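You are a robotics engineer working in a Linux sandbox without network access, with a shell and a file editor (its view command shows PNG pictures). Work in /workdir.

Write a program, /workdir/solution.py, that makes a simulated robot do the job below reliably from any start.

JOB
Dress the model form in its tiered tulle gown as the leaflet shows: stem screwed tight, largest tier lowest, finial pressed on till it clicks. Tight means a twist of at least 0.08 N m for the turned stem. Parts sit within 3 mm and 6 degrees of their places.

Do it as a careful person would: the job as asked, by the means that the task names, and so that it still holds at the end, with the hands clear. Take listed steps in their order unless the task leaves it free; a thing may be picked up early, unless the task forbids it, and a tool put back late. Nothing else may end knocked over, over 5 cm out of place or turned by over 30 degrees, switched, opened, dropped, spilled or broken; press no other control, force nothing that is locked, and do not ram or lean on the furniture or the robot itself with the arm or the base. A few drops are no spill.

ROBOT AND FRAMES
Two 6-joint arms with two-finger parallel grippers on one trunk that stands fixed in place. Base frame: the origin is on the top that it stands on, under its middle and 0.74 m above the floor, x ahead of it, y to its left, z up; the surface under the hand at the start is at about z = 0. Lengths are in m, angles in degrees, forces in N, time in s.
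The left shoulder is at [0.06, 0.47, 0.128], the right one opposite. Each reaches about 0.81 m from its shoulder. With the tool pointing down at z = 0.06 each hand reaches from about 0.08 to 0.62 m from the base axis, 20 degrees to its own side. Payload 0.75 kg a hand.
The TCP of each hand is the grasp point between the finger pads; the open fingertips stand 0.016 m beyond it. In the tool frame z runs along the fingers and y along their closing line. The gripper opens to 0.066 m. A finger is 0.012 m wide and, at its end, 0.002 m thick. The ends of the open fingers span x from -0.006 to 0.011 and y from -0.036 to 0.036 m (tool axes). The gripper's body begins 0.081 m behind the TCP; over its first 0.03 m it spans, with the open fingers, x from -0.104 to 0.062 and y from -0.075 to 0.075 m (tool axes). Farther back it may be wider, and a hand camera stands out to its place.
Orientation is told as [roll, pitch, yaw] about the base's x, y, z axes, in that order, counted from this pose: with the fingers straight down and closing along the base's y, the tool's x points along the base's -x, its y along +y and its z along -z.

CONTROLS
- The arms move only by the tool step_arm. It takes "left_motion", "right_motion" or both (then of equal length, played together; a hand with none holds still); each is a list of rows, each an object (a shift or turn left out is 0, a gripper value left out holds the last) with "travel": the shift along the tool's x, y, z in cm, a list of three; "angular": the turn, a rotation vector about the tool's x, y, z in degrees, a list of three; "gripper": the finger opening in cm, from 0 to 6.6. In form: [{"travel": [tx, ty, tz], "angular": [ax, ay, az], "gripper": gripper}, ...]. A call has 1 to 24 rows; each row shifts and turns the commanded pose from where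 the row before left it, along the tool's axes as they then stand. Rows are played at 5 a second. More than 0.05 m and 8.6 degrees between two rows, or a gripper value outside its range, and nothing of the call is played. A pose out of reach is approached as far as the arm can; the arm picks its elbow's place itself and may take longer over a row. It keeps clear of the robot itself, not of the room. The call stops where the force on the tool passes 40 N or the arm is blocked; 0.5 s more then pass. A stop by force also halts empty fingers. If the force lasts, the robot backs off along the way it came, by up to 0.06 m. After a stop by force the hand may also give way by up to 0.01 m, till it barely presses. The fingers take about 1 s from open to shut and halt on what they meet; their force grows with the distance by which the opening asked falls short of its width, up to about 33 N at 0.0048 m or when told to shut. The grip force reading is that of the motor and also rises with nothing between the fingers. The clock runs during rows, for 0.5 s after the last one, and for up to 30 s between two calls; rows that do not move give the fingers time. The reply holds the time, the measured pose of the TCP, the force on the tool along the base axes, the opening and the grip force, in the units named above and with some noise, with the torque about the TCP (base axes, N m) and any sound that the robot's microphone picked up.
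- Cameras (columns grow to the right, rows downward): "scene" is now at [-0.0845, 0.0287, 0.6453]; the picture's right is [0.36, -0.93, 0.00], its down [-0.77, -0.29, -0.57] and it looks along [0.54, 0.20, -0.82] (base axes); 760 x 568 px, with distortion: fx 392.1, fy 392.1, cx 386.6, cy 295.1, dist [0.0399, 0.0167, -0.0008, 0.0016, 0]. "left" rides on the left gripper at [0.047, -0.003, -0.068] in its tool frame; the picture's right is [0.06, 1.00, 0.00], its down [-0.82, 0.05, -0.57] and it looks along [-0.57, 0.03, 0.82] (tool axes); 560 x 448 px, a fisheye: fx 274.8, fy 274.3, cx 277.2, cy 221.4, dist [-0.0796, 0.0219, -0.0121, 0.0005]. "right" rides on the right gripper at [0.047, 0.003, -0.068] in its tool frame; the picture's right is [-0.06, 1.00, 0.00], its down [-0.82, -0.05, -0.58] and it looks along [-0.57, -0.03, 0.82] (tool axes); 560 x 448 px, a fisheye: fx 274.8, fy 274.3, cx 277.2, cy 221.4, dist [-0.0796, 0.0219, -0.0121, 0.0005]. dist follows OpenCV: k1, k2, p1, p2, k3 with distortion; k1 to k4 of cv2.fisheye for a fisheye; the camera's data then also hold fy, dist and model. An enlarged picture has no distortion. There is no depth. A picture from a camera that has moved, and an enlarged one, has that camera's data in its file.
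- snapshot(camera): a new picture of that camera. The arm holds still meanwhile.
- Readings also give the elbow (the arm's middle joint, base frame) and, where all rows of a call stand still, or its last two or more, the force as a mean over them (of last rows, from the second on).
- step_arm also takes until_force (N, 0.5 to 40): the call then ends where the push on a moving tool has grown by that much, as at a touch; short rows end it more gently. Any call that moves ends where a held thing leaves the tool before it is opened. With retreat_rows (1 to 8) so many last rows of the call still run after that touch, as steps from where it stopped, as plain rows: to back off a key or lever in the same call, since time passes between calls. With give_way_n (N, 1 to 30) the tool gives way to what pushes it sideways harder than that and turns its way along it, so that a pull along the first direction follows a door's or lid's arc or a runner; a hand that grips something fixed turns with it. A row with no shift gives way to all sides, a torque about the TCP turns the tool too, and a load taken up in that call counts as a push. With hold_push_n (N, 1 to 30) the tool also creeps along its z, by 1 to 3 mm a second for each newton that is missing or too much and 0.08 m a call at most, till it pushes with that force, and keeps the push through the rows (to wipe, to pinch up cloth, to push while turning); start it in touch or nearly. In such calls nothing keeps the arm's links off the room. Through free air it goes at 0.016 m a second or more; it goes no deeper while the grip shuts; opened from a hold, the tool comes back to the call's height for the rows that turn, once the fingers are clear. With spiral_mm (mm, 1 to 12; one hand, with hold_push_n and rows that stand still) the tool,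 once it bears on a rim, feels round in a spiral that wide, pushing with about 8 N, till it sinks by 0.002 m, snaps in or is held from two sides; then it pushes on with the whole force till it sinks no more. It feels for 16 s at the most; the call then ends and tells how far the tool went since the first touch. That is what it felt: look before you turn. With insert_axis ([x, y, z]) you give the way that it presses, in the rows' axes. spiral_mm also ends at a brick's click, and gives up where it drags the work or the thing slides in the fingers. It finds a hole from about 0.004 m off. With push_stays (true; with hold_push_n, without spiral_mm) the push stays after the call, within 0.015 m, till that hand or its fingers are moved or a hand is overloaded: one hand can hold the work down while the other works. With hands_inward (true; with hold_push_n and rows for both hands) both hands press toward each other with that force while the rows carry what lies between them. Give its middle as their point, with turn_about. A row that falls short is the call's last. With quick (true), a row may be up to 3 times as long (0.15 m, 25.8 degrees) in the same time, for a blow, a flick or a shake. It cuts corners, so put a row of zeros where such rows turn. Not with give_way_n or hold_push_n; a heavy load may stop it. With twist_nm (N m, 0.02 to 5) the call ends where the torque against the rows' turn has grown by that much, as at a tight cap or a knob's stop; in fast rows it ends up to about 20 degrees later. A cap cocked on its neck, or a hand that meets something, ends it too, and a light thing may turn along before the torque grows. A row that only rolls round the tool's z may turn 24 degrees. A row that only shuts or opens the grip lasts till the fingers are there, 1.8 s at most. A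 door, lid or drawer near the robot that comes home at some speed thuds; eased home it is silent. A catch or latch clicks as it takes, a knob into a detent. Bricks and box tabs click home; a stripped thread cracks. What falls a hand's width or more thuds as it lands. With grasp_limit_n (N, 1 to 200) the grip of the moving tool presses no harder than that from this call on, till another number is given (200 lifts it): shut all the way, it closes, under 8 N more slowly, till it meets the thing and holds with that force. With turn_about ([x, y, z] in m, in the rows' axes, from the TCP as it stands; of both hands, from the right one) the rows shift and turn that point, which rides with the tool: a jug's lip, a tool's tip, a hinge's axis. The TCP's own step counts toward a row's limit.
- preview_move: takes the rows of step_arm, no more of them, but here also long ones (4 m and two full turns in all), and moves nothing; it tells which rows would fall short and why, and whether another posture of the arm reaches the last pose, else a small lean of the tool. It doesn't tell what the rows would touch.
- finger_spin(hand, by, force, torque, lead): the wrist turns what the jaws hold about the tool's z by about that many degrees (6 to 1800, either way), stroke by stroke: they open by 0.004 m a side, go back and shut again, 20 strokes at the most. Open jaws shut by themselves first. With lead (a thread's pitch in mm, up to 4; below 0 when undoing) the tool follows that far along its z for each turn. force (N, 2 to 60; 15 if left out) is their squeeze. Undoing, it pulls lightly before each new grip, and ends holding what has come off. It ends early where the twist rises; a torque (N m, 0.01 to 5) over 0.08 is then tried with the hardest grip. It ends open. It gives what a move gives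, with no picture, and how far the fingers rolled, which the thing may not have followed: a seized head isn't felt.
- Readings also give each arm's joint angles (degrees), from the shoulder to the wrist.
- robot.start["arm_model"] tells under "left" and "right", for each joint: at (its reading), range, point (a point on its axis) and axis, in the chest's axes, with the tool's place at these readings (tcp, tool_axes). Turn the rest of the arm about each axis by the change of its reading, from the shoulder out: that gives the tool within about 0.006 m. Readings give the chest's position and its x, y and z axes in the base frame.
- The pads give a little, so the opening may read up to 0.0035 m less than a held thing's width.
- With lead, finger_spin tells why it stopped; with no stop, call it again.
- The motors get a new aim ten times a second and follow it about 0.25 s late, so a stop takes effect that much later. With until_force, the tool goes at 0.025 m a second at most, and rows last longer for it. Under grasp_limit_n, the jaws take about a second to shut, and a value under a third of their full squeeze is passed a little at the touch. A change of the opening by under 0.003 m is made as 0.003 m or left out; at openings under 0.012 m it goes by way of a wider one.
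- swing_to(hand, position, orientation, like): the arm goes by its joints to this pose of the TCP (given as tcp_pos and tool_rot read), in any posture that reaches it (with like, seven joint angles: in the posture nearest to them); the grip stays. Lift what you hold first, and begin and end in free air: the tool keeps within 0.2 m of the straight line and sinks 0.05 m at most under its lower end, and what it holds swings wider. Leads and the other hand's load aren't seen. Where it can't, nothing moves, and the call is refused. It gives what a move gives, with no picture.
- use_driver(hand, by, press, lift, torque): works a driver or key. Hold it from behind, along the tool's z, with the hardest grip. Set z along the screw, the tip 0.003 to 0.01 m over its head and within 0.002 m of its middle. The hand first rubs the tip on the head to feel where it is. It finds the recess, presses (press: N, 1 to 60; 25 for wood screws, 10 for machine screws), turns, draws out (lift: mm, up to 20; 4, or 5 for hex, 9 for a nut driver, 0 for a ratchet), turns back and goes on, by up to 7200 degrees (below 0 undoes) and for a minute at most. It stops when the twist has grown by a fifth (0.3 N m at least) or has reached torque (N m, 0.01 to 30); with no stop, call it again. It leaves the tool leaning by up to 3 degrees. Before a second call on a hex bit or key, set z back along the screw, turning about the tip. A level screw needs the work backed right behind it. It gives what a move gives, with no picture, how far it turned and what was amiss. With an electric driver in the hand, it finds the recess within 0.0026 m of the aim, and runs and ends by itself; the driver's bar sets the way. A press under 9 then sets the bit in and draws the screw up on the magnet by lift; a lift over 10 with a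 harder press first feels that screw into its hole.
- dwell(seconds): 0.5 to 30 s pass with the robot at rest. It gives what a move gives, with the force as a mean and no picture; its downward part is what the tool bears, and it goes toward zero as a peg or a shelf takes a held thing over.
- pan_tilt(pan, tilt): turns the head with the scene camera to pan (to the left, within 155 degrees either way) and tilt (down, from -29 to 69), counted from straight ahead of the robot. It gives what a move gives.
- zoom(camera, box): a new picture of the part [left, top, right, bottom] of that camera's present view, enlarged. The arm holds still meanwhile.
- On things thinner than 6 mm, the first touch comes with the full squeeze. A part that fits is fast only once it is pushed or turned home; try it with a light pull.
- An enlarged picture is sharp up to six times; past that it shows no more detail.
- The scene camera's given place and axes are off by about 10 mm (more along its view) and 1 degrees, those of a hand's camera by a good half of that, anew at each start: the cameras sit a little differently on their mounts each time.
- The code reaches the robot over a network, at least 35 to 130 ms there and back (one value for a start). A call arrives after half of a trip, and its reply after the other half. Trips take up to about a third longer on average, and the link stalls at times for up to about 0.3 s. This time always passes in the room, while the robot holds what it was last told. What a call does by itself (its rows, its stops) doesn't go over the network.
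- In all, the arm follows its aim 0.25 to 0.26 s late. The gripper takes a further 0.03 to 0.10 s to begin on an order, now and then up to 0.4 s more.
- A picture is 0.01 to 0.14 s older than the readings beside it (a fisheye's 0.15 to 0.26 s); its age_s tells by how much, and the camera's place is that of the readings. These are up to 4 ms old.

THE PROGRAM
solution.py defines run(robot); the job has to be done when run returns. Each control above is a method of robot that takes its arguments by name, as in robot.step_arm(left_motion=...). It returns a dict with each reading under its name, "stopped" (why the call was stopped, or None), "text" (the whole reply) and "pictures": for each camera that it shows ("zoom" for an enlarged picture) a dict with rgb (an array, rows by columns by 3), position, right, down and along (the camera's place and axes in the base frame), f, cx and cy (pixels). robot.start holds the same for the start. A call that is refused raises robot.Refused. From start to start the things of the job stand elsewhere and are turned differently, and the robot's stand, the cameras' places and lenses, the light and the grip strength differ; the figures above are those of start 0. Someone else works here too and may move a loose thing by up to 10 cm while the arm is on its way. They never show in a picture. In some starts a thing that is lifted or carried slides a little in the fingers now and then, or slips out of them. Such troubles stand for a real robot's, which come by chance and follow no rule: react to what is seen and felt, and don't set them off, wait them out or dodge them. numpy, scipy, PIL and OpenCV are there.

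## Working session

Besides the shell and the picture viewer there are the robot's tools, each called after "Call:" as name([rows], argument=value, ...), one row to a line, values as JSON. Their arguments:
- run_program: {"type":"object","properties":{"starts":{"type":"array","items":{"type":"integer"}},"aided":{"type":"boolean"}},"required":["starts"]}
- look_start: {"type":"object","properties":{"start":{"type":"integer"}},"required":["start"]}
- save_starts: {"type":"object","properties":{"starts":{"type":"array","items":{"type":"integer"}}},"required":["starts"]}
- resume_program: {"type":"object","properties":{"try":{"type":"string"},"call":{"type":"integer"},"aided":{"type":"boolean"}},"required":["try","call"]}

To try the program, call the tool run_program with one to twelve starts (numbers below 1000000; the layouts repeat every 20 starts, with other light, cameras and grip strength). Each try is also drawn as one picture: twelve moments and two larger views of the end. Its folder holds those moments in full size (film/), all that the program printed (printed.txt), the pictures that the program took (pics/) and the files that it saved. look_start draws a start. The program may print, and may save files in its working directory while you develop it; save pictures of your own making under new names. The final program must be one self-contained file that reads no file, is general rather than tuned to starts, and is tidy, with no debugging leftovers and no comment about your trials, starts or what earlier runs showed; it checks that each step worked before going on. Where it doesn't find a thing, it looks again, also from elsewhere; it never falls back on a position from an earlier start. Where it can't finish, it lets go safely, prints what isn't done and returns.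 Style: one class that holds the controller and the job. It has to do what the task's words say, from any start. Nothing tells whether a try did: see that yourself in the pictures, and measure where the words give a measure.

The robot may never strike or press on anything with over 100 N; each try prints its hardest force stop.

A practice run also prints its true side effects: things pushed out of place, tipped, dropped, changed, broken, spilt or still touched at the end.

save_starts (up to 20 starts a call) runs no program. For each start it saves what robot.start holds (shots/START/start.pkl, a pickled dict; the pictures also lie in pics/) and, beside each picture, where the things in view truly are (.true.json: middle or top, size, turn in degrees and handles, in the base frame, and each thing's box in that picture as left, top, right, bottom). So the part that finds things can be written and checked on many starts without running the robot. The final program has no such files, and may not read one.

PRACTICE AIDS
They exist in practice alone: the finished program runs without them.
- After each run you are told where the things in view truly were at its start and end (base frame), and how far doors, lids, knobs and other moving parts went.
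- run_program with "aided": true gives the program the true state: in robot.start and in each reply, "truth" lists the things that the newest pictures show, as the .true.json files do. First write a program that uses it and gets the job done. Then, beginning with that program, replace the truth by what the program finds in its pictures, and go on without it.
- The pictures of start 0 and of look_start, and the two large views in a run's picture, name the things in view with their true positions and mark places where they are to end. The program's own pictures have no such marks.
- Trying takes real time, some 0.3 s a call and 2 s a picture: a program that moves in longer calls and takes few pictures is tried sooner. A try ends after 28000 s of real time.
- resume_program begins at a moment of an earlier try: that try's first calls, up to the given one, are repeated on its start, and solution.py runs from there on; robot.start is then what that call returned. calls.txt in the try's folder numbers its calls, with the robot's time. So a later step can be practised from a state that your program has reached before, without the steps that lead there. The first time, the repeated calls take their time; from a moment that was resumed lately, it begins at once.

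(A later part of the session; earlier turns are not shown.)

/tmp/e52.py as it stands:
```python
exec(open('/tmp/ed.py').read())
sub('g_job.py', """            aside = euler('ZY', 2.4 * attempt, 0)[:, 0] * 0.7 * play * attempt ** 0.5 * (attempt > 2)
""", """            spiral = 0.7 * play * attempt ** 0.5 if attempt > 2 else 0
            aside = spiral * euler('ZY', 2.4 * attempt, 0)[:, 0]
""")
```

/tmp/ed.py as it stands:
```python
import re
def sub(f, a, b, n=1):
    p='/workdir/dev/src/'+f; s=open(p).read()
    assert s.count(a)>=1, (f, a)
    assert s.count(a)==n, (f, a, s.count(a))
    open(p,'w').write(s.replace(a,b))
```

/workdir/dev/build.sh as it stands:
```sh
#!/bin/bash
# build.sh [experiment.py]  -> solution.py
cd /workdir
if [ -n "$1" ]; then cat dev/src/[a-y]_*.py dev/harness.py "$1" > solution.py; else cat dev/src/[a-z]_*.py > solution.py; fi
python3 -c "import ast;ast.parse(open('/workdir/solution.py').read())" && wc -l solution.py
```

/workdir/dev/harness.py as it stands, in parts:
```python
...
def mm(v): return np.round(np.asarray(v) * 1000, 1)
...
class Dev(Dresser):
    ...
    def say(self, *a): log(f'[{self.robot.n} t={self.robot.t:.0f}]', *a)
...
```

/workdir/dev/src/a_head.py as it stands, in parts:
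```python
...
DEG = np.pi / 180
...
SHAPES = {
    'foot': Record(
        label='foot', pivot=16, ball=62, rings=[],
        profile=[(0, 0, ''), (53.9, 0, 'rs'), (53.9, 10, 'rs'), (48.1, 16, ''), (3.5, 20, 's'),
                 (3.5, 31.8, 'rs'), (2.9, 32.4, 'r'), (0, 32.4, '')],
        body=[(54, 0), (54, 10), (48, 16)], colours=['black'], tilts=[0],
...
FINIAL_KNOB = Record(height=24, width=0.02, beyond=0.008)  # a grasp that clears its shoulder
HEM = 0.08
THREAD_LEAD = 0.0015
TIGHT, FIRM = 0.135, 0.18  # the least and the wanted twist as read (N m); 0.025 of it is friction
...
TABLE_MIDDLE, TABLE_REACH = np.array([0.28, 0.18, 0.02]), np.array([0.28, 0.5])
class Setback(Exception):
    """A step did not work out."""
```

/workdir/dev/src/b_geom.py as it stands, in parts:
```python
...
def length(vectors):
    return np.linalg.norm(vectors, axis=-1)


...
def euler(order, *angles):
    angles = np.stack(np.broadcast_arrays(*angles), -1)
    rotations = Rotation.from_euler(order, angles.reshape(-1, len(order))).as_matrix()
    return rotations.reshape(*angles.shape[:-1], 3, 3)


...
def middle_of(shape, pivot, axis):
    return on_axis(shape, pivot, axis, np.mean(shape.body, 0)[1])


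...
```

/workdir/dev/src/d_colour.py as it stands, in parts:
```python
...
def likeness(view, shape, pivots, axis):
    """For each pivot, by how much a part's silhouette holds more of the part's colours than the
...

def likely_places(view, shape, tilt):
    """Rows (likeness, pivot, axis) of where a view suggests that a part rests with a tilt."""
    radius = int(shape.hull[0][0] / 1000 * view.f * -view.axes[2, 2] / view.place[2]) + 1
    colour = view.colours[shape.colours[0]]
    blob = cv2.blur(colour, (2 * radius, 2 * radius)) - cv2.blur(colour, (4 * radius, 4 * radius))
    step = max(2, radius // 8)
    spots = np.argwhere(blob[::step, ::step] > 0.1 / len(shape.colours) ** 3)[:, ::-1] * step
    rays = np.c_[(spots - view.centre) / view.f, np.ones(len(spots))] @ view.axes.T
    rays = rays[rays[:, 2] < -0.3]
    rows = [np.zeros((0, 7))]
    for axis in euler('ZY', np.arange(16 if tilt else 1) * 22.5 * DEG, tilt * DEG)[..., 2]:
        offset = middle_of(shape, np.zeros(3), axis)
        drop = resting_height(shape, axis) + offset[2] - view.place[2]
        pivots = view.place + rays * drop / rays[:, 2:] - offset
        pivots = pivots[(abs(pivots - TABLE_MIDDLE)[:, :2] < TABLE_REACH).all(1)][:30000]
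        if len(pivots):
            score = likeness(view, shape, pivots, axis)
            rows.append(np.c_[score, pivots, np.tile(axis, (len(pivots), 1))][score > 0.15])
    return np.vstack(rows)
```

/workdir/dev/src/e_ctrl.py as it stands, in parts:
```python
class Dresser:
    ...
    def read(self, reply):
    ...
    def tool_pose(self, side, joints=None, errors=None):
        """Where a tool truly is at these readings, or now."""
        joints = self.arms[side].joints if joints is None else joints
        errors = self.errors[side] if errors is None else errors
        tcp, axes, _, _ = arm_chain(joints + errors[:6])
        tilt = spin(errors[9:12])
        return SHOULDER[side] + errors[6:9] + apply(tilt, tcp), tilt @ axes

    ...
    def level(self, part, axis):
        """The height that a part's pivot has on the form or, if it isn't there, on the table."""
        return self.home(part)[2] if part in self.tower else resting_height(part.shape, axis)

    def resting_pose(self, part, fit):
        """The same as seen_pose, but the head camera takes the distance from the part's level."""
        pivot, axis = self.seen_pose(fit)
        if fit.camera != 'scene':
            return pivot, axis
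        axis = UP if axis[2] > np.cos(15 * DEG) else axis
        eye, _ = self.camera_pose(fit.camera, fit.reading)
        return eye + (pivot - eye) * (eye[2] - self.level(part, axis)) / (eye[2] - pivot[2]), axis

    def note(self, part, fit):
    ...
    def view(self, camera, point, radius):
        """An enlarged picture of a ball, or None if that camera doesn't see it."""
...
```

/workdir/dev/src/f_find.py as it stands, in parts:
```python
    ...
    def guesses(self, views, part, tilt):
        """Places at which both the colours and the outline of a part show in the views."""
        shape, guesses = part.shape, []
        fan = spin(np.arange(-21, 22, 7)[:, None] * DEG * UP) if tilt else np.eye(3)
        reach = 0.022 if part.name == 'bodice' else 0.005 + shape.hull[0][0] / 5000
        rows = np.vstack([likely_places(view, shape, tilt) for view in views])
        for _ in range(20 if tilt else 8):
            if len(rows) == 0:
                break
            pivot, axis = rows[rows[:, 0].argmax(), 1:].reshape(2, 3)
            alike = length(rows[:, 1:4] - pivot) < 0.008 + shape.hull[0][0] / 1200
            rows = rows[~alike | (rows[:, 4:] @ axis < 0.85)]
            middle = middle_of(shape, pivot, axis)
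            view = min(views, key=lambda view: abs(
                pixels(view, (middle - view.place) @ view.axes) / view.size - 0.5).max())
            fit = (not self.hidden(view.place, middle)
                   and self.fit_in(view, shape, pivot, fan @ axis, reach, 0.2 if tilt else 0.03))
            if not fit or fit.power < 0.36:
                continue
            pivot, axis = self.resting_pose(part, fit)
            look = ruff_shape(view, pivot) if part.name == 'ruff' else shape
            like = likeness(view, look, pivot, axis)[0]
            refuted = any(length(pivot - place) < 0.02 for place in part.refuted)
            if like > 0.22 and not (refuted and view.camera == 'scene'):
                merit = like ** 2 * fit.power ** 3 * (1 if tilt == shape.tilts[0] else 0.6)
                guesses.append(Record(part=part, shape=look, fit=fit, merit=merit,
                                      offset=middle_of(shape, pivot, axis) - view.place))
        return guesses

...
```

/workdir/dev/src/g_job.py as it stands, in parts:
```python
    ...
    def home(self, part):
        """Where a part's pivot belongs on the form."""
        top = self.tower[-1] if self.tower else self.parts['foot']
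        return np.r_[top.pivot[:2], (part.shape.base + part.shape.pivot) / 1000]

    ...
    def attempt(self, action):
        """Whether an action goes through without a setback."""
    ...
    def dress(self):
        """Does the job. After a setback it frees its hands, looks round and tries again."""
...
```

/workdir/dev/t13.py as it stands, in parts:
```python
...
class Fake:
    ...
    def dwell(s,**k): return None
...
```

```bash
cd /workdir; cat dev/harness.py; echo ------; cat dev/full.py; echo ------; cat dev/r1.py; echo ------; cat dev/e52.py; echo -----; cat runs/060_start202/printed.txt; sed -n 205,260p runs/060_start202/calls.txt | cut -c1-160; ls runs/060_start202
```

```text
# ================================================================== DEV HARNESS
import pickle, time, sys, os, traceback, builtins
sys.path.insert(0, '/workdir/dev')
import vis
np.set_printoptions(precision=3, suppress=True, linewidth=200)
LOGF = None
def log(*a):
    global LOGF
    if LOGF is None: LOGF = open('dev.log', 'a')
    builtins.print(*a, file=LOGF, flush=True)
def mm(v): return np.round(np.asarray(v) * 1000, 1)
class Counted:
    def __init__(s, robot, n=0):
        s.r = robot; s.n = n; s.start = robot.start; s.Refused = robot.Refused; s.truth = {}; s.t = 0; s.last = None
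        s.take(robot.start)
    def take(s, d):
        for t in d.get('truth', []) or []:
            if t['name'] in vis.NAMES: s.truth[vis.NAMES[t['name']]] = dict(t, n=s.n)
        if 'time_s' in d: s.t = d['time_s']; s.last = d
    def __getattr__(s, k):
        f = getattr(s.r, k)
        def g(**kw):
            d = f(**kw); s.n += 1; s.take(d)
            extra = [l for l in d['text'].split('\n') if l and not l.startswith(('time_s', 'left_', 'right_', 'chest', 'head pan', 'left joints allow', 'right joints allow', 'stops so far'))]
            if extra and k not in ('zoom', 'snapshot', 'preview_move'): log(f'   [{s.n}] {k} NOTE', ' | '.join(extra)[:400])
            return d
        return g
class Dev(Dresser):
    quiet = False
    def __init__(self, robot, state=None):
        if state:
            d = pickle.load(open(state, 'rb')); n = d.pop('n'); tr = d.pop('truth')
            super().__init__(Record(start=pickle.load(open('/workdir/shots/0/start.pkl', 'rb'))))
            self.__dict__.update(d)
            self.robot = Counted(robot, n); self.robot.truth = {**tr, **self.robot.truth}
            if 'left_tcp_pos' in robot.start: self.read(robot.start)
            for p in self.parts.values(): p.shape = SHAPES[p.name]
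            for a in self.arms.values(): a.__dict__.setdefault('snags', [])
            if 'ground' not in d: self.ground = self.area.points
        else:
            super().__init__(Counted(robot))
        globals()['print'] = lambda *a: (self.say('PRINT', *a), builtins.print(*a))
    def say(self, *a): log(f'[{self.robot.n} t={self.robot.t:.0f}]', *a)
    def checkpoint(self, tag):
        d = {k: v for k, v in self.__dict__.items() if k != 'robot'}; d['n'] = self.robot.n; d['truth'] = self.robot.truth
        os.makedirs('states', exist_ok=True)
        pickle.dump(d, open(f'states/{self.robot.n}.pkl', 'wb')); self.say('CHECKPOINT', tag)
    def step(self):
        self.read(self.robot.dwell(seconds=0.5)); self.checkpoint(self.next_part().name); return super().step()
    def guesses(self, views, part, tilt):
        self.quiet = True
        try: G = super().guesses(views, part, tilt)
        finally: self.quiet = False
        if G: self.say('  guesses', part.name, tilt, [(round(1000 * g.merit), mm(self.resting_pose(part, g.fit)[0]).round().tolist()) for g in sorted(G, key=lambda g: -g.merit)[:2]])
        return G
    def survey(self, camera, points, radius):
        V = super().survey(camera, points, radius); os.makedirs('fits', exist_ok=True)
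        for k, v in enumerate(V):
            tag = f'fits/{self.robot.n - len(V) + 1 + k:04d}_{camera}_survey'
            cv2.imwrite(tag + '.jpg', v.rgb[..., ::-1], [1, 93])
            pickle.dump(dict(view=dict(camera=v.camera, reading=v.reading, f=v.f, centre=v.centre, size=v.size), pose=(v.place, v.axes)), open(tag + '.pkl', 'wb'))
        return V
    def fit_in(self, view, shape, pivot, axes, reach, tilt_doubt):
        fit = super().fit_in(view, shape, pivot, axes, reach, tilt_doubt)
        if self.quiet: return fit
        name = [k for k, s in SHAPES.items() if s.label == shape.label][0]
        im = (255 * (view.rgb / 255.) ** 0.7).astype('u1')
        if fit:
            p, a = self.seen_pose(fit)
            self.say(f'  fit {view.camera} {name} r{1000*reach:.0f} pw {fit.power:.2f} at', mm(p), 'mv', mm(p - pivot), f'tilt {np.degrees(angle_between(a, UP)):.1f} dt {np.degrees(angle_between(a, np.array(axes)).min()):.1f}')
            for u in trace(view, shape, fit.pivot, fit.axis, 8)[1]: cv2.circle(im, tuple((u * 16).round().astype(int).tolist()), 14, (0, 255, 0), -1, cv2.LINE_AA, 4)
        else: self.say(f'  fit {view.camera} {name} NONE')
        os.makedirs('fits', exist_ok=True); tag = f'fits/{self.robot.n:04d}_{view.camera}_{name}'
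        cv2.imwrite(tag + '.jpg', im[..., ::-1], [1, 80])
        cv2.imwrite(tag + '.raw.webp', view.rgb[..., ::-1], [cv2.IMWRITE_WEBP_QUALITY, 90, ])
        pickle.dump(dict(view=dict(camera=view.camera, reading=view.reading, f=view.f, centre=view.centre, size=view.size), pose=self.camera_pose(view.camera, view.reading), name=name, worn=shape is WORN[name], pivot=pivot, axes=axes, reach=reach, tilt_doubt=tilt_doubt, fit=fit and vars(fit), truth=self.robot.truth.get(name)), open(tag + '.pkl', 'wb'))
        return fit
    def calibrate_arm(self, arm):
        super().calibrate_arm(arm)
        for c, e in self.errors.items(): self.say(' errors', c, np.round(e / DOUBT_UNITS, 1).tolist())
    def plan(self, part, *a, **k):
        m = super().plan(part, *a, **k); lean = lambda x: np.degrees(np.arctan2(-x[2, 0], -x[2, 2])).round()
        self.say('MOVE', part.name, m.side, 'from', mm(part.pivot).round(), 'FORM' if m.final else 'to', mm(m.pivot).round(), 'lean', lean(m.take), lean(m.put), 'END' * int(m.slant == ENDWISE), 'SKEW' * int(m.skew[0, 0] < 0.999)); return m
    def pick(self, part, move):
        arm = super().pick(part, move); state(self, arm, 'picked'); return arm
    def settle(self, arm, tcp, axes, within):
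        rows = []
        def follow(arm, path, **kw):
            r = Dev.follow(self, arm, path, **kw); t, a = self.tool_pose(arm.side); x = mm(t - tcp + PINCH * (a - axes)[:, 2])
            rows.append(f"{x[0]},{x[1]},{x[2]}:{r[arm.side + '_mean force'][2]:.0f}"); return r
        old = self.__dict__.get('follow'); self.follow = follow
        try: super().settle(arm, tcp, axes, within)
        finally:
            del self.follow
            if old: self.follow = old
            if len(rows) > 3 or any(int(r.split(':')[1]) > 7 for r in rows): self.say('   settle', mm(within), 'z', mm(tcp[2] - PINCH), ' '.join(rows))
    def follow(self, arm, path, **kw):
        q0, a0, s0 = arm.joints, arm.aim, arm.sag; r = super().follow(arm, path, **kw)
        with open('moves.txt', 'a') as f: f.write(' '.join(f'{v:.5f}' for v in np.r_[self.robot.n, arm.side == 'left', bool(arm.load), len(path), q0, a0, s0, path[-1], arm.aim, arm.joints, r.get(arm.side + '_mean force', r[arm.side + '_force'])]) + '\n')
        return r
    def lower(self, arm, tcp, axes, depth, play):
        rows = []; load = arm.load; mouth = on_axis(load.part.shape, load.pivot, load.axis, load.part.shape.mouth); res = 'exc'
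        def follow(arm, path, **kw):
            r = Dev.follow(self, arm, path, **kw); t, a = self.tool_pose(arm.side); x = mm(t + a @ mouth - tcp - axes @ mouth)
            rows.append(f"{x[0]},{x[1]},{x[2]}:{r[arm.side + '_mean force'][2]:.1f}"); return r
        self.follow = follow
        try: res = super().lower(arm, tcp, axes, depth, play)
        finally:
            del self.follow
            self.say('LOWER', load.part.name, 'left', mm(res) if isinstance(res, float) else res, ' '.join(rows))
        return res
    def roll(self, arm, angle, lead=0):
        T = super().roll(arm, angle, lead); self.rolls = getattr(self, 'rolls', []) + [f'{100*T:.0f}' if lead else '|']; return T
    def stroke(self, arm, end):
        R = self.robot; dw = R.__getattr__('dwell')
        def dwell(**k):
            d = dw(**k); self.rolls.append(f"({100 * d[arm.side + '_ft_torque'][2]:.0f})"); return d
        R.dwell = dwell
        try: return super().stroke(arm, end)
        finally: del R.dwell; self.rolls.append(f"<F{R.last[arm.side + '_force'][2]:.0f} ff{R.last[arm.side + '_finger_force']:.0f}>")
    def screw(self, part):
        self.rolls = []; self.read(self.robot.dwell(seconds=0.5)); self.checkpoint('screw')
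        try: return super().screw(part)
        finally: self.say('SCREW', ' '.join(self.rolls))
    def press(self, part):
        rows = []; self.read(self.robot.dwell(seconds=0.5)); self.checkpoint('press')
        def follow(arm, path, **kw):
            r = Dev.follow(self, arm, path, **kw)
            if arm.width < 0.025: rows.append(f"{mm(self.tool_pose(arm.side)[0][2])}:{r.get(arm.side + '_mean force', [0, 0, 0])[2]:.0f}:w{mm(arm.width)}")
            return r
        self.follow = follow
        try: return super().press(part)
        finally: del self.follow; self.say('PRESS', ' '.join(rows))
    def put_on(self, part):
        super().put_on(part); self.say('DONE', part.name, mm(part.pivot), self.robot.truth.get(part.name, {}).get('centre'))
def state(D, arm, tag='', ref=None):
    tcp, axes = D.tool_pose(arm.side); r = D.robot.last; s = arm.side
    F = np.array(r.get(s + '_mean force', r[s + '_force'])); x = ''
    if arm.load: x = f'load {mm(on_axis(arm.load.part.shape, arm.load.pivot, arm.load.axis, arm.load.part.shape.grip))}'
    D.say(tag, x, 'F', F, 'w', mm(arm.width), 'ff', r[s + '_finger_force'])
def shot(D, cam, point, rad, tag):
    v = D.view(cam, point, rad)
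    if v: os.makedirs('fits', exist_ok=True); cv2.imwrite(f'fits/{D.robot.n:04d}_{cam}_{tag}.jpg', (255 * (v.rgb[..., ::-1] / 255.) ** 0.7).astype('u1'))
def guard(f):
    def g(robot):
        try: f(robot)
        except Exception: log(traceback.format_exc()); builtins.print(traceback.format_exc()[-500:])
    return g
------
@guard
def run(robot):
    D = Dev(robot); D.dress(); D.say('END cpu', round(time.process_time()))
------
@guard
def run(robot):
    D = Dev(robot, '/workdir/runs/052_start180/states/842.pkl'); D.dress()
------
@guard
def run(robot):
    D = Dev(robot); D.step(); p = D.parts['sash']
    for tilt in (90, 134):
        here = D.holds(p, p.pivot, p.axis, D.obstacles([p]), spare=0.003)
        there = min(D.table_holds(p, tilt * DEG), key=lambda a: (here.cost + a.cost).min())
        hand, slant = np.unravel_index((here.cost + there.cost).argmin(), here.cost.shape)
        print('cost', (here.cost + there.cost).min())
        move = Record(side=list(D.arms)[hand], slant=slant, take=here.axes[hand, slant], put=there.axes[hand, slant], pivot=there.pivot, axis=there.axis, skew=np.eye(3), final=False)
        D.attempt(lambda: D.set_down(D.pick(p, move), move)); D.free_hands(); p.lost = True; D.check_table()
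        print('sash', p.lost, mm(p.pivot), np.degrees(angle_between(p.axis, UP)))
    D.dress()
-----
Setback: the left arm stopped: stopped in row 3 (left hand): the held thing left the tool; the commanded pose is now the measured one
Setback: the turned stem is not where it was
Setback: the turned stem is not where it was
Setback: no hand can get at the turned stem
Setback: the turned stem is not where it was
Setback: the turned stem is not where it was
Setback: the turned stem is not where it was
Setback: the turned stem is not where it was
Setback: the turned stem is not where it was
Setback: no hand can get at the turned stem
Setback: no hand can get at the turned stem
Setback: no hand can get at the turned stem
Setback: no hand can get at the turned stem
Setback: no hand can get at the turned stem
Setback: no hand can get at the turned stem
Setback: no hand can get at the turned stem
Setback: no hand can get at the turned stem
Setback: no hand can get at the turned stem
Setback: no hand can get at the turned stem
Setback: no hand can get at the turned stem
Not done: turned stem, hoop cage, largest tier, large tier, medium tier, small tier, satin sash, bodice, neck ruff, pearl choker, finial
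205 154.3 s zoom
206 155.6 s step_arm
207 156.7 s step_arm
208 157.9 s step_arm
209 159.1 s step_arm
210 160.2 s step_arm
211 161.4 s step_arm
212 162.6 s step_arm
213 163.8 s step_arm
214 165.1 s step_arm
215 165.2 s zoom
216 165.3 s zoom
217 166.7 s step_arm
218 167.8 s dwell
219 168.5 s swing_to
220 170.1 s step_arm
221 173.7 s step_arm
222 177.2 s step_arm
223 177.3 s zoom
224 179.4 s step_arm
225 179.4 s zoom
226 179.6 s zoom
227 183.2 s step_arm
228 183.3 s zoom
229 183.4 s zoom
230 183.6 s zoom
231 183.6 s zoom
232 183.7 s zoom
233 183.8 s zoom
234 183.9 s zoom
235 183.9 s zoom
236 188.8 s step_arm
237 188.8 s zoom
238 189.7 s zoom
239 194.2 s step_arm
240 194.2 s zoom
241 199.5 s step_arm
242 199.5 s zoom
243 200.5 s zoom
244 202.1 s step_arm
245 202.2 s zoom
246 203.1 s zoom
247 205.2 s step_arm
248 205.2 s zoom
249 205.6 s zoom
250 207.4 s step_arm
251 207.5 s zoom
252 208.2 s zoom
253 210.3 s step_arm
254 210.3 s zoom
255 211.3 s zoom
256 211.5 s preview_move
257 211.5 s preview_move
258 212.9 s preview_move
259 213.0 s preview_move
260 213.0 s preview_move
calls.txt
film
film.png
pics
printed.txt
solution.py
```

```bash
cd /workdir; cat /tmp/ed.py; cp -r dev/src dev/src_bak10
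python3 - <<'E'
exec(open('/tmp/ed.py').read())
s=open('/workdir/dev/src/d_colour.py').read()
i=s.index('def likely_places')
open('/workdir/dev/src/d_colour.py','w').write(s[:i])
f='/workdir/dev/src/f_find.py'
s=open(f).read()
new='''    def likely_places(self, view, part, tilt):
        """Rows (likeness, pivot, axis) of where a view suggests that a part rests with a tilt."""
        shape, rows = part.shape, [np.zeros((0, 7))]
        radius = int(shape.hull[0][0] / 1000 * view.f * -view.axes[2, 2] / view.place[2]) + 1
        near, far = (cv2.blur(view.colours[shape.colours[0]], (k * radius,) * 2) for k in (2, 4))
        step = max(2, radius // 8)
        spots = np.argwhere((near - far)[::step, ::step] > 0.1 / len(shape.colours) ** 3) * step
        rays = np.c_[(spots[:, ::-1] - view.centre) / view.f, np.ones(len(spots))] @ view.axes.T
        rays = rays[rays[:, 2] < -0.3]
        for axis in euler('ZY', np.arange(16 if tilt else 1) * 22.5 * DEG, tilt * DEG)[..., 2]:
            offset = middle_of(shape, np.zeros(3), axis)
            pivots = self.land(part, view.place, rays, self.level(part, axis) + offset[2]) - offset
            pivots = pivots[(abs(pivots - TABLE_MIDDLE)[:, :2] < TABLE_REACH).all(1)][:30000]
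            if len(pivots):
                score = likeness(view, shape, pivots, axis)
                rows.append(np.c_[score, pivots, np.tile(axis, (len(pivots), 1))][score > 0.15])
        return np.vstack(rows)

    def guesses('''
s=s.replace('    def guesses(',new,1).replace('np.vstack([likely_places(view, shape, tilt) for view in views])','np.vstack([self.likely_places(view, part, tilt) for view in views])')
open(f,'w').write(s)
f='/workdir/dev/src/e_ctrl.py'
s=open(f).read()
old='''        return eye + (pivot - eye) * (eye[2] - self.level(part, axis)) / (eye[2] - pivot[2]), axis
'''
assert old in s
s=s.replace(old,'''        return self.land(part, eye, pivot - eye, self.level(part, axis)), axis
''')
s=s.replace('''    def resting_pose(self, part, fit):''','''    def land(self, part, eye, rays, level):
        """Where rays come down to a part's level. A loose part may have fallen on the foot."""
        foot = self.parts['foot']
        low, high = (eye + rays * (z - eye[2]) / rays[..., 2:] for z in (level, level + FOOT_TOP))
        if foot.lost or part is foot or part in self.tower:
            return low
        return np.where(length((high - foot.pivot)[..., :2])[..., None] < 0.048, high, low)

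    def resting_pose(self, part, fit):''')
open(f,'w').write(s)
f='/workdir/dev/src/a_head.py'
s=open(f).read()
s=s.replace('HEM = 0.08\n','FOOT_TOP = 0.0175\nHEM = 0.08\n')
open(f,'w').write(s)
E
cat > dev/r2.py <<'E'
@guard
def run(robot):
    pics = {c: robot.snapshot(camera=c)['pictures'][c] for c in ('scene', 'left', 'right')}
    d = robot.dwell(seconds=0.5); d['pictures'] = pics; robot.start = d
    D = Dev(robot)
    for _ in range(8):
        if not D.attempt(D.step): D.attempt(D.free_hands)
        if len(D.tower) > 2: break
E
dev/build.sh dev/r2.py; tail -5 dev/src/d_colour.py | cat -A | tail -4
```

```text
import re
def sub(f, a, b, n=1):
    p='/workdir/dev/src/'+f; s=open(p).read()
    assert s.count(a)>=1, (f, a)
    assert s.count(a)==n, (f, a, s.count(a))
    open(p,'w').write(s.replace(a,b))
1926 solution.py
        tones.append(np.median(cv2.remap(view.tone, spots[None], None, cv2.INTER_LINEAR)))$
    return not tones or (tones[0] < tones[1] - 0.55) == ('black' in shape.colours)$
$
$
```

Call:
resume_program(try="060_start202", call=222)

```text
start 202: the program ran to its end; ended at 581 s after 446 calls; force stops 0; side effects: none; picture: runs/061_start202/film.png
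truly, at the start (base frame, m): model form foot middle [0.196, 0.177, 0.017], turned -154.0 degrees; hoop cage middle [0.318, -0.026, 0.038], turned -122.0 degrees; largest tulle tier middle [0.411, 0.437, 0.056], turned 90.0 degrees; large tulle tier middle [0.44, 0.255, 0.046], turned 90.0 degrees; medium tulle tier middle [0.514, -0.116, 0.04], turned -170.0 degrees; small tulle tier middle [0.465, 0.08, 0.033], turned 90.0 degrees; satin sash middle [0.312, 0.149, 0.014], turned 130.0 degrees; model bodice middle [0.255, 0.498, 0.04], turned 170.0 degrees; neck ruff middle [0.065, 0.335, 0.006], turned 69.0 degrees; pearl choker middle [0.093, 0.077, 0.004], turned -96.0 degrees; turned stem middle [0.258, 0.325, 0.014], turned 68.0 degrees; neck finial middle [0.264, 0.425, 0.01], turned -85.0 degrees; feed block middle [0.445, -0.5, 0.027], turned -90.0 degrees; rubber buffer middle [0.295, -0.418, 0.007], turned -90.0 degrees; thumb nut middle [0.445, -0.595, 0.008], turned 90.0 degrees; fluter yoke middle [0.39, -0.325, 0.014], turned -90.0 degrees
truly, at the end (base frame, m): model form foot middle [0.196, 0.176, 0.017], turned -155.0 degrees; hoop cage middle [0.196, 0.176, 0.058], turned -132.0 degrees; largest tulle tier middle [0.411, 0.437, 0.056], turned 90.0 degrees; large tulle tier middle [0.44, 0.255, 0.046], turned 90.0 degrees; medium tulle tier middle [0.514, -0.116, 0.04], turned -170.0 degrees; small tulle tier middle [0.465, 0.08, 0.033], turned 90.0 degrees; satin sash middle [0.312, 0.149, 0.014], turned 130.0 degrees; model bodice middle [0.255, 0.498, 0.04], turned 170.0 degrees; neck ruff middle [0.065, 0.335, 0.006], turned 69.0 degrees; pearl choker middle [0.284, 0.329, 0.004], turned -166.0 degrees; turned stem middle [0.196,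 0.176, 0.046], turned 159.0 degrees; neck finial middle [0.264, 0.425, 0.01], turned -85.0 degrees; rubber buffer middle [0.295, -0.418, 0.007], turned -90.0 degrees; half bearing middle [0.22, -0.418, 0.008], turned -90.0 degrees; feed block middle [0.445, -0.5, 0.027], turned -90.0 degrees; rubber buffer middle [0.295, -0.362, 0.007], turned -90.0 degrees
```

```bash
cd /workdir; cat runs/061_start202/printed.txt; grep -nE "stem|PRINT|SCREW|LOWER" runs/061_start202/dev.log | cut -c1-220
```

```text
4:[11 t=184]   guesses stem 90 [(42, [183.0, 136.0, 33.0]), (24, [188.0, 147.0, 33.0])]
18:[12 t=184]   fit scene stem r4 pw 0.45 at [183.4 135.8  32.7] mv [ 0.1 -0.4 -0.2] tilt 98.0 dt 0.3
42:[41 t=222]   fit scene stem r4 pw 0.45 at [183.1 137.8  31.8] mv [ 0.5  0.2 -1. ] tilt 97.5 dt 0.1
58:[64 t=262]   fit scene stem r4 pw 0.44 at [178.1 139.2  31.9] mv [ 0.4  0.2 -0.9] tilt 97.6 dt 0.2
60:[67 t=262]   fit scene stem r4 pw 0.44 at [178.1 139.2  32.1] mv [ 0.4  0.2 -0.8] tilt 97.4 dt 0.3
62:[69 t=264] CHECKPOINT stem
64:[72 t=264]   fit scene stem r4 pw 0.44 at [177.9 138.9  32.1] mv [ 0.3  0.1 -0.8] tilt 97.8 dt 0.0
66:[149 t=264] MOVE stem left from [178. 139.  33.] to [290. 330.  14.] lean -8.0 -0.0  
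67:[151 t=275]   fit left stem r15 pw 0.48 at [178.1 138.6  31.4] mv [ 0.5 -0.2 -1.5] tilt 97.4 dt 0.4
69:[160 t=285]   fit left stem r8 pw 0.51 at [178.7 139.7  56.1] mv [ 0.2 -0.2  0.3] tilt 97.8 dt 0.2
71:[162 t=288]   fit left stem r8 pw 0.51 at [289.9 326.2  45.5] mv [ 0.2  0.1 -0.2] tilt 90.1 dt 0.2
72:[167 t=293]   fit left stem r15 pw 0.45 at [290.5 330.   14.3] mv [ 0.3 -0.   0.9] tilt 90.2 dt 0.3
73:[173 t=293] MOVE stem left from [290. 330.  14.] to [230. 330.  26.] lean 52.0 -38.0  
74:[176 t=302]   fit left stem r15 pw 0.58 at [289.5 328.7  13.6] mv [-1.  -1.3 -0.7] tilt 89.6 dt 0.6
75:[181 t=307]   fit left stem r8 pw 0.58 at [289.1 328.2  37.8] mv [-0.5 -0.7 -0.3] tilt 90.1 dt 0.3
77:[184 t=315]   fit left stem r8 pw 0.59 at [229.4 328.7  53. ] mv [-0.4 -1.2 -1.7] tilt 0.2 dt 0.3
78:[189 t=320]   fit left stem r15 pw 0.67 at [231.5 330.5  27.8] mv [0.4 0.1 1.8] tilt 0.9 dt 0.9
79:[194 t=320] MOVE stem left from [231. 331.  26.] FORM [190. 178.  46.] lean -0.0 -0.0  
80:[196 t=325]   fit left stem r15 pw 0.47 at [231.4 331.   26.4] mv [ 0.5 -0.1  0.3] tilt 1.3 dt 1.3
81:[203 t=333]   fit left stem r8 pw 0.48 at [231.9 330.3  51.6] mv [-0.4 -0.9  0.3] tilt 0.8 dt 0.7
83:[205 t=335]   fit left stem r8 pw 0.51 at [193.2 178.2  86.5] mv [0.5 0.1 0.1] tilt 0.5 dt 0.4
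85:[215 t=346] LOWER stem left 12.6 1.7,-2.1,28.9:1.6 -1.4,0.0,21.0:1.7 -1.4,0.2,17.2:1.5 -0.4,1.3,15.9:-0.2 -0.4,1.1,15.9:0.5 -1.3,0.7,14.7:-0.4 0.8,0.6,14.8:0.4 1.5,-1.7,13.0:2.0 1.8,-2.9,12.6:13.5
86:[217 t=348]   fit left stem r8 pw 0.49 at [186.2 182.8  82.7] mv [-0.2  0.1  0.6] tilt 1.8 dt 0.6
88:[227 t=358] LOWER stem left 1.7 0.3,-2.9,26.3:1.2 -0.7,-0.8,21.3:1.2 0.9,0.9,17.0:1.5 0.2,0.5,15.1:1.7 -1.4,0.9,12.8:2.9 -0.3,0.9,10.5:2.9 0.4,0.5,7.6:1.6 0.2,0.2,3.7:13.2 0.6,-0.7,1.7:17.0
89:[230 t=361]   fit left stem r10 pw 0.57 at [189.1 178.8  51.2] mv [0.1 0.5 5.2] tilt 0.2 dt 0.2
91:[233 t=364]   fit left stem r15 pw 0.58 at [188.7 178.7  50.4] mv [-0.4 -0.1 -0.8] tilt 0.1 dt 0.2
93:[242 t=374]   fit left stem r6 pw 0.49 at [188.9 177.4  50.3] mv [ 0.2 -1.3 -0.2] tilt 0.1 dt 0.1
94:[268 t=403]   fit left stem r6 pw 0.52 at [188.7 177.6  49. ] mv [ 0.  -1.1 -1.4] tilt 0.3 dt 0.3
96:[294 t=431]   fit left stem r6 pw 0.51 at [188.4 177.2  48.3] mv [-0.2 -1.5 -2.2] tilt 0.4 dt 0.4
97:[318 t=457]   fit left stem r6 pw 0.51 at [188.9 176.1  47.3] mv [ 0.3 -2.6 -3.2] tilt 0.6 dt 0.6
99:[357 t=497]   fit left stem r10 pw 0.55 at [189.6 176.5  47.4] mv [ 0.7 -1.8  1.4] tilt 0.4 dt 0.4
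100:[357 t=497] SCREW | 0 10 (6) 3 6 4 4 7 2 6 2 5 1 5 1 2 -2 <F13 ff33> | 2 4 6 1 5 7 5 0 2 0 5 6 5 2 -1 -2 <F5 ff33> | 3 2 6 2 5 6 0 2 4 4 -1 5 2 4 -2 0 <F9 ff33> | -3 5 4 4 10 (2) 6 3 1 4 -1 3 -1 11 (13) (14) (5) (12)
101:[357 t=497] DONE stem [189.5 176.5  46.4] None
103:[361 t=505]   fit scene stem r8 pw 0.64 at [185.9 174.5  52. ] mv [-3.6 -2.1  5.6] tilt 0.5 dt 0.5
112:[407 t=539]   fit left stem r12 pw 0.57 at [188.8 177.6  47.1] mv [-0.2  1.   0.9] tilt 0.3 dt 0.3
119:[439 t=578] LOWER cage left -0.8 -1.6,2.0,58.1:1.3 -2.0,-1.2,35.2:1.3 -1.7,-0.9,22.9:1.5 0.1,-0.5,17.9:1.7 0.2,-0.3,15.1:1.6 0.1,-0.1,12.3:1.6 1.3,-0.6,9.6:3.3 0.3,-0.5,7.7:3.0 0.4,-0.6,1.3:2.9 0.3,-0.7,0.1:3.4 0.1,-
```

View /workdir/runs/061_start202/film.png

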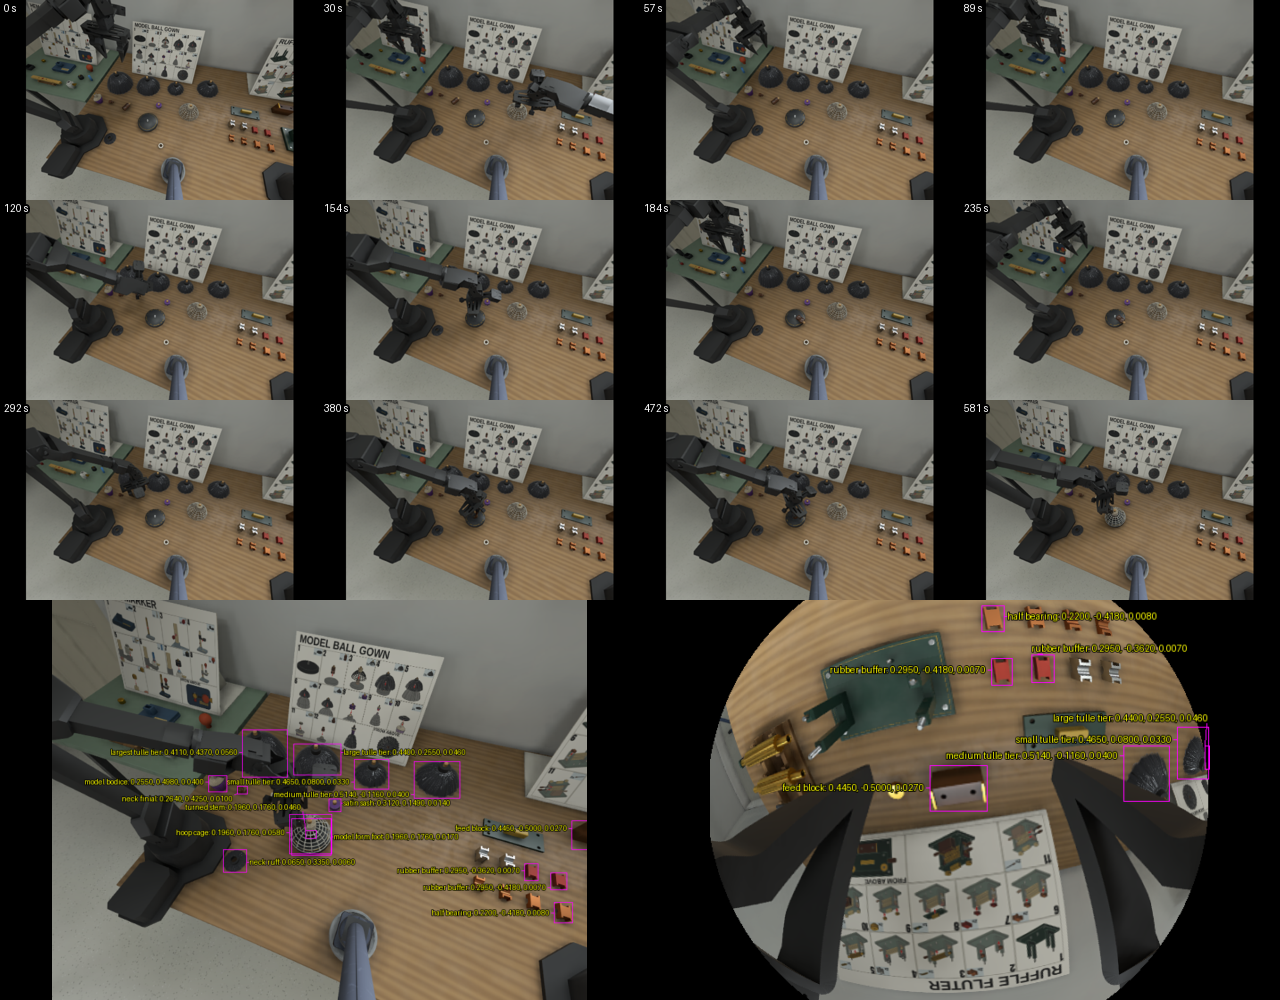

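```bash
cd /workdir/runs; for d in 04[5-9]_* 05*_* 060_*; do n=$(grep -cE "held thing left|not in the fingers" $d/printed.txt); s=$(grep -c Setback $d/printed.txt); e=$(tail -1 $d/printed.txt | cut -c1-50); echo "$d drops=$n setbacks=$s $e"; done | awk '{print}' | grep -v "drops=0 setbacks=0 The form is dressed" | cut -c1-110; ls -d 04[5-9]_* 05*_* 060_* | wc -l
```

```text
045_start129 drops=2 setbacks=2 The form is dressed.
045_start131 drops=0 setbacks=20 Not done: largest tier, large tier, medium tier, s
045_start132 drops=2 setbacks=4 The form is dressed.
045_start134 drops=0 setbacks=1 The form is dressed.
045_start135 drops=1 setbacks=1 The form is dressed.
045_start137 drops=0 setbacks=2 The form is dressed.
045_start141 drops=0 setbacks=1 The form is dressed.
046_start133 drops=2 setbacks=3 Setback: the left arm stopped: stopped in row 4 (l
047_start149 drops=0 setbacks=1 The form is dressed.
047_start151 drops=1 setbacks=11 The form is dressed.
047_start152 drops=1 setbacks=20 Not done: finial
047_start171 drops=0 setbacks=20 Not done: finial
047_start172 drops=0 setbacks=20 Not done: finial
048_start153 drops=1 setbacks=1 The form is dressed.
048_start154 drops=2 setbacks=20 Not done: finial
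048_start156 drops=0 setbacks=1 The form is dressed.
048_start162 drops=2 setbacks=2 The form is dressed.
048_start191 drops=0 setbacks=1 The form is dressed.
048_start192 drops=1 setbacks=1 The form is dressed.
049_start164 drops=1 setbacks=1 The form is dressed.
049_start167 drops=0 setbacks=1 The form is dressed.
049_start168 drops=1 setbacks=1 The form is dressed.
049_start173 drops=0 setbacks=1 The form is dressed.
050_start163 drops=0 setbacks=0 
051_start163 drops=0 setbacks=0 
052_start179 drops=1 setbacks=1 The form is dressed.
052_start180 drops=13 setbacks=20 Not done: neck ruff, pearl choker, finial
052_start182 drops=1 setbacks=1 The form is dressed.
052_start184 drops=1 setbacks=1 The form is dressed.
052_start185 drops=1 setbacks=1 The form is dressed.
052_start186 drops=1 setbacks=1 The form is dressed.
054_start168 drops=0 setbacks=0 swing right [ 381.9 -330.3  288.8] [ 382.  -330.2 
054_start180 drops=0 setbacks=0 swing right [ 379.7 -329.4  286.7] [ 379.8 -330.2 
054_start77 drops=0 setbacks=0 swing right [ 379.  -332.1  290.2] [ 379.2 -332.  
054_start9 drops=0 setbacks=0 swing right [ 381.  -329.9  289.4] [ 381.1 -329.8 
055_start180 drops=0 setbacks=0 [ 314.8 -482.8  251.2] [-2.9, -18.7, 0.0, 104.9, 0
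056_start180 drops=0 setbacks=20 Not done: neck ruff, pearl choker, finial
057_start180 drops=1 setbacks=2 The form is dressed.
058_start1 drops=1 setbacks=1 The form is dressed.
058_start4 drops=1 setbacks=1 The form is dressed.
059_start187 drops=1 setbacks=1 The form is dressed.
059_start188 drops=0 setbacks=2 The form is dressed.
059_start190 drops=1 setbacks=1 The form is dressed.
059_start193 drops=0 setbacks=1 The form is dressed.
059_start194 drops=1 setbacks=1 The form is dressed.
060_start202 drops=1 setbacks=20 Not done: turned stem, hoop cage, largest tier, la
060_start206 drops=1 setbacks=2 The form is dressed.
060_start208 drops=0 setbacks=1 The form is dressed.
060_start209 drops=1 setbacks=1 The form is dressed.
96
```

```bash
cd /workdir/runs; for d in 03*_* 04*_* 05*_*; do [ -f $d/dev.log ] && awk -v d=$d '/MOVE/{m=$4" "$5; f=($0~/FORM/)?"FORM":"table"; n=0; pk=0} /picked/{pk=1} /fit /{n++} /PRINT.*(held thing left|not in the fingers)/{match($0,/row [0-9]+/); print d, m, f, "picked="pk, "fits="n, substr($0,RSTART,RLENGTH)}' $d/dev.log; done | grep -v 052_start180 | awk '{print $2,$4,$5,$6}' | sort | uniq -c
```

```text
      2 bodice FORM picked=1 fits=2
      1 bodice FORM picked=1 fits=6
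      1 bodice table picked=0 fits=1
      1 bodice table picked=0 fits=2
      1 bodice table picked=1 fits=4
      1 cage FORM picked=0 fits=2
      1 cage FORM picked=1 fits=2
      3 choker FORM picked=1 fits=2
      1 choker FORM picked=1 fits=4
      1 choker table picked=0 fits=0
      1 choker table picked=1 fits=2
      5 finial FORM picked=1 fits=2
      2 finial table picked=0 fits=1
      2 finial table picked=1 fits=2
      1 large FORM picked=0 fits=1
      1 largest FORM picked=0 fits=1
      1 medium FORM picked=1 fits=2
      1 medium table picked=1 fits=2
      2 ruff FORM picked=0 fits=1
      1 ruff FORM picked=1 fits=2
      2 ruff table picked=0 fits=1
      2 sash FORM picked=0 fits=1
      3 sash FORM picked=1 fits=2
      1 small FORM picked=1 fits=2
      2 small FORM picked=1 fits=3
      1 stem FORM picked=1 fits=2
      1 stem FORM picked=1 fits=6
      2 stem table picked=0 fits=1
      1 stem table picked=0 fits=2
      3 stem table picked=1 fits=2
```

```bash
cd /workdir; cat > dev/e60.py <<'E'
class Drop(Dev):
    def send(self, arm, rows, **options):
        load = arm.load
        if load and load.part.name in self.todrop and len(rows) > 6 and not options:
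            self.todrop.discard(load.part.name)
            k = int(self.rng.integers(0, len(rows) - 3))
            rows = [dict(r) for r in rows[:k + 2]]
            rows[k]['gripper'] = min(6.6, 100 * arm.width + 0.8)
            super().send(arm, rows)
            self.say('FORCED', load.part.name, 'row', k, 'tcp', mm(self.tool_pose(arm.side)[0]), 'form', mm(self.home(load.part)))
            super().send(arm, [{'gripper': 0}, {'travel': [0, 0, 0]}])
            arm.aim, arm.adrift = arm.joints, True
            raise Setback('forced drop of ' + load.part.name)
        return super().send(arm, rows, **options)
@guard
def run(robot):
    D = Drop(robot); D.rng = np.random.default_rng(int(robot.start['pictures']['scene']['rgb'].sum()))
    names = list(SHAPES)[1:]; w = np.array([3, 1, .7, .7, .7, .7, 2, 2, 2, 2, 2]); D.todrop = set(D.rng.choice(names, 4, replace=False, p=w / w.sum()))
    D.dress(); D.say('END cpu', round(time.process_time()))
E
dev/build.sh dev/e60.py
```

```text
1937 solution.py
```

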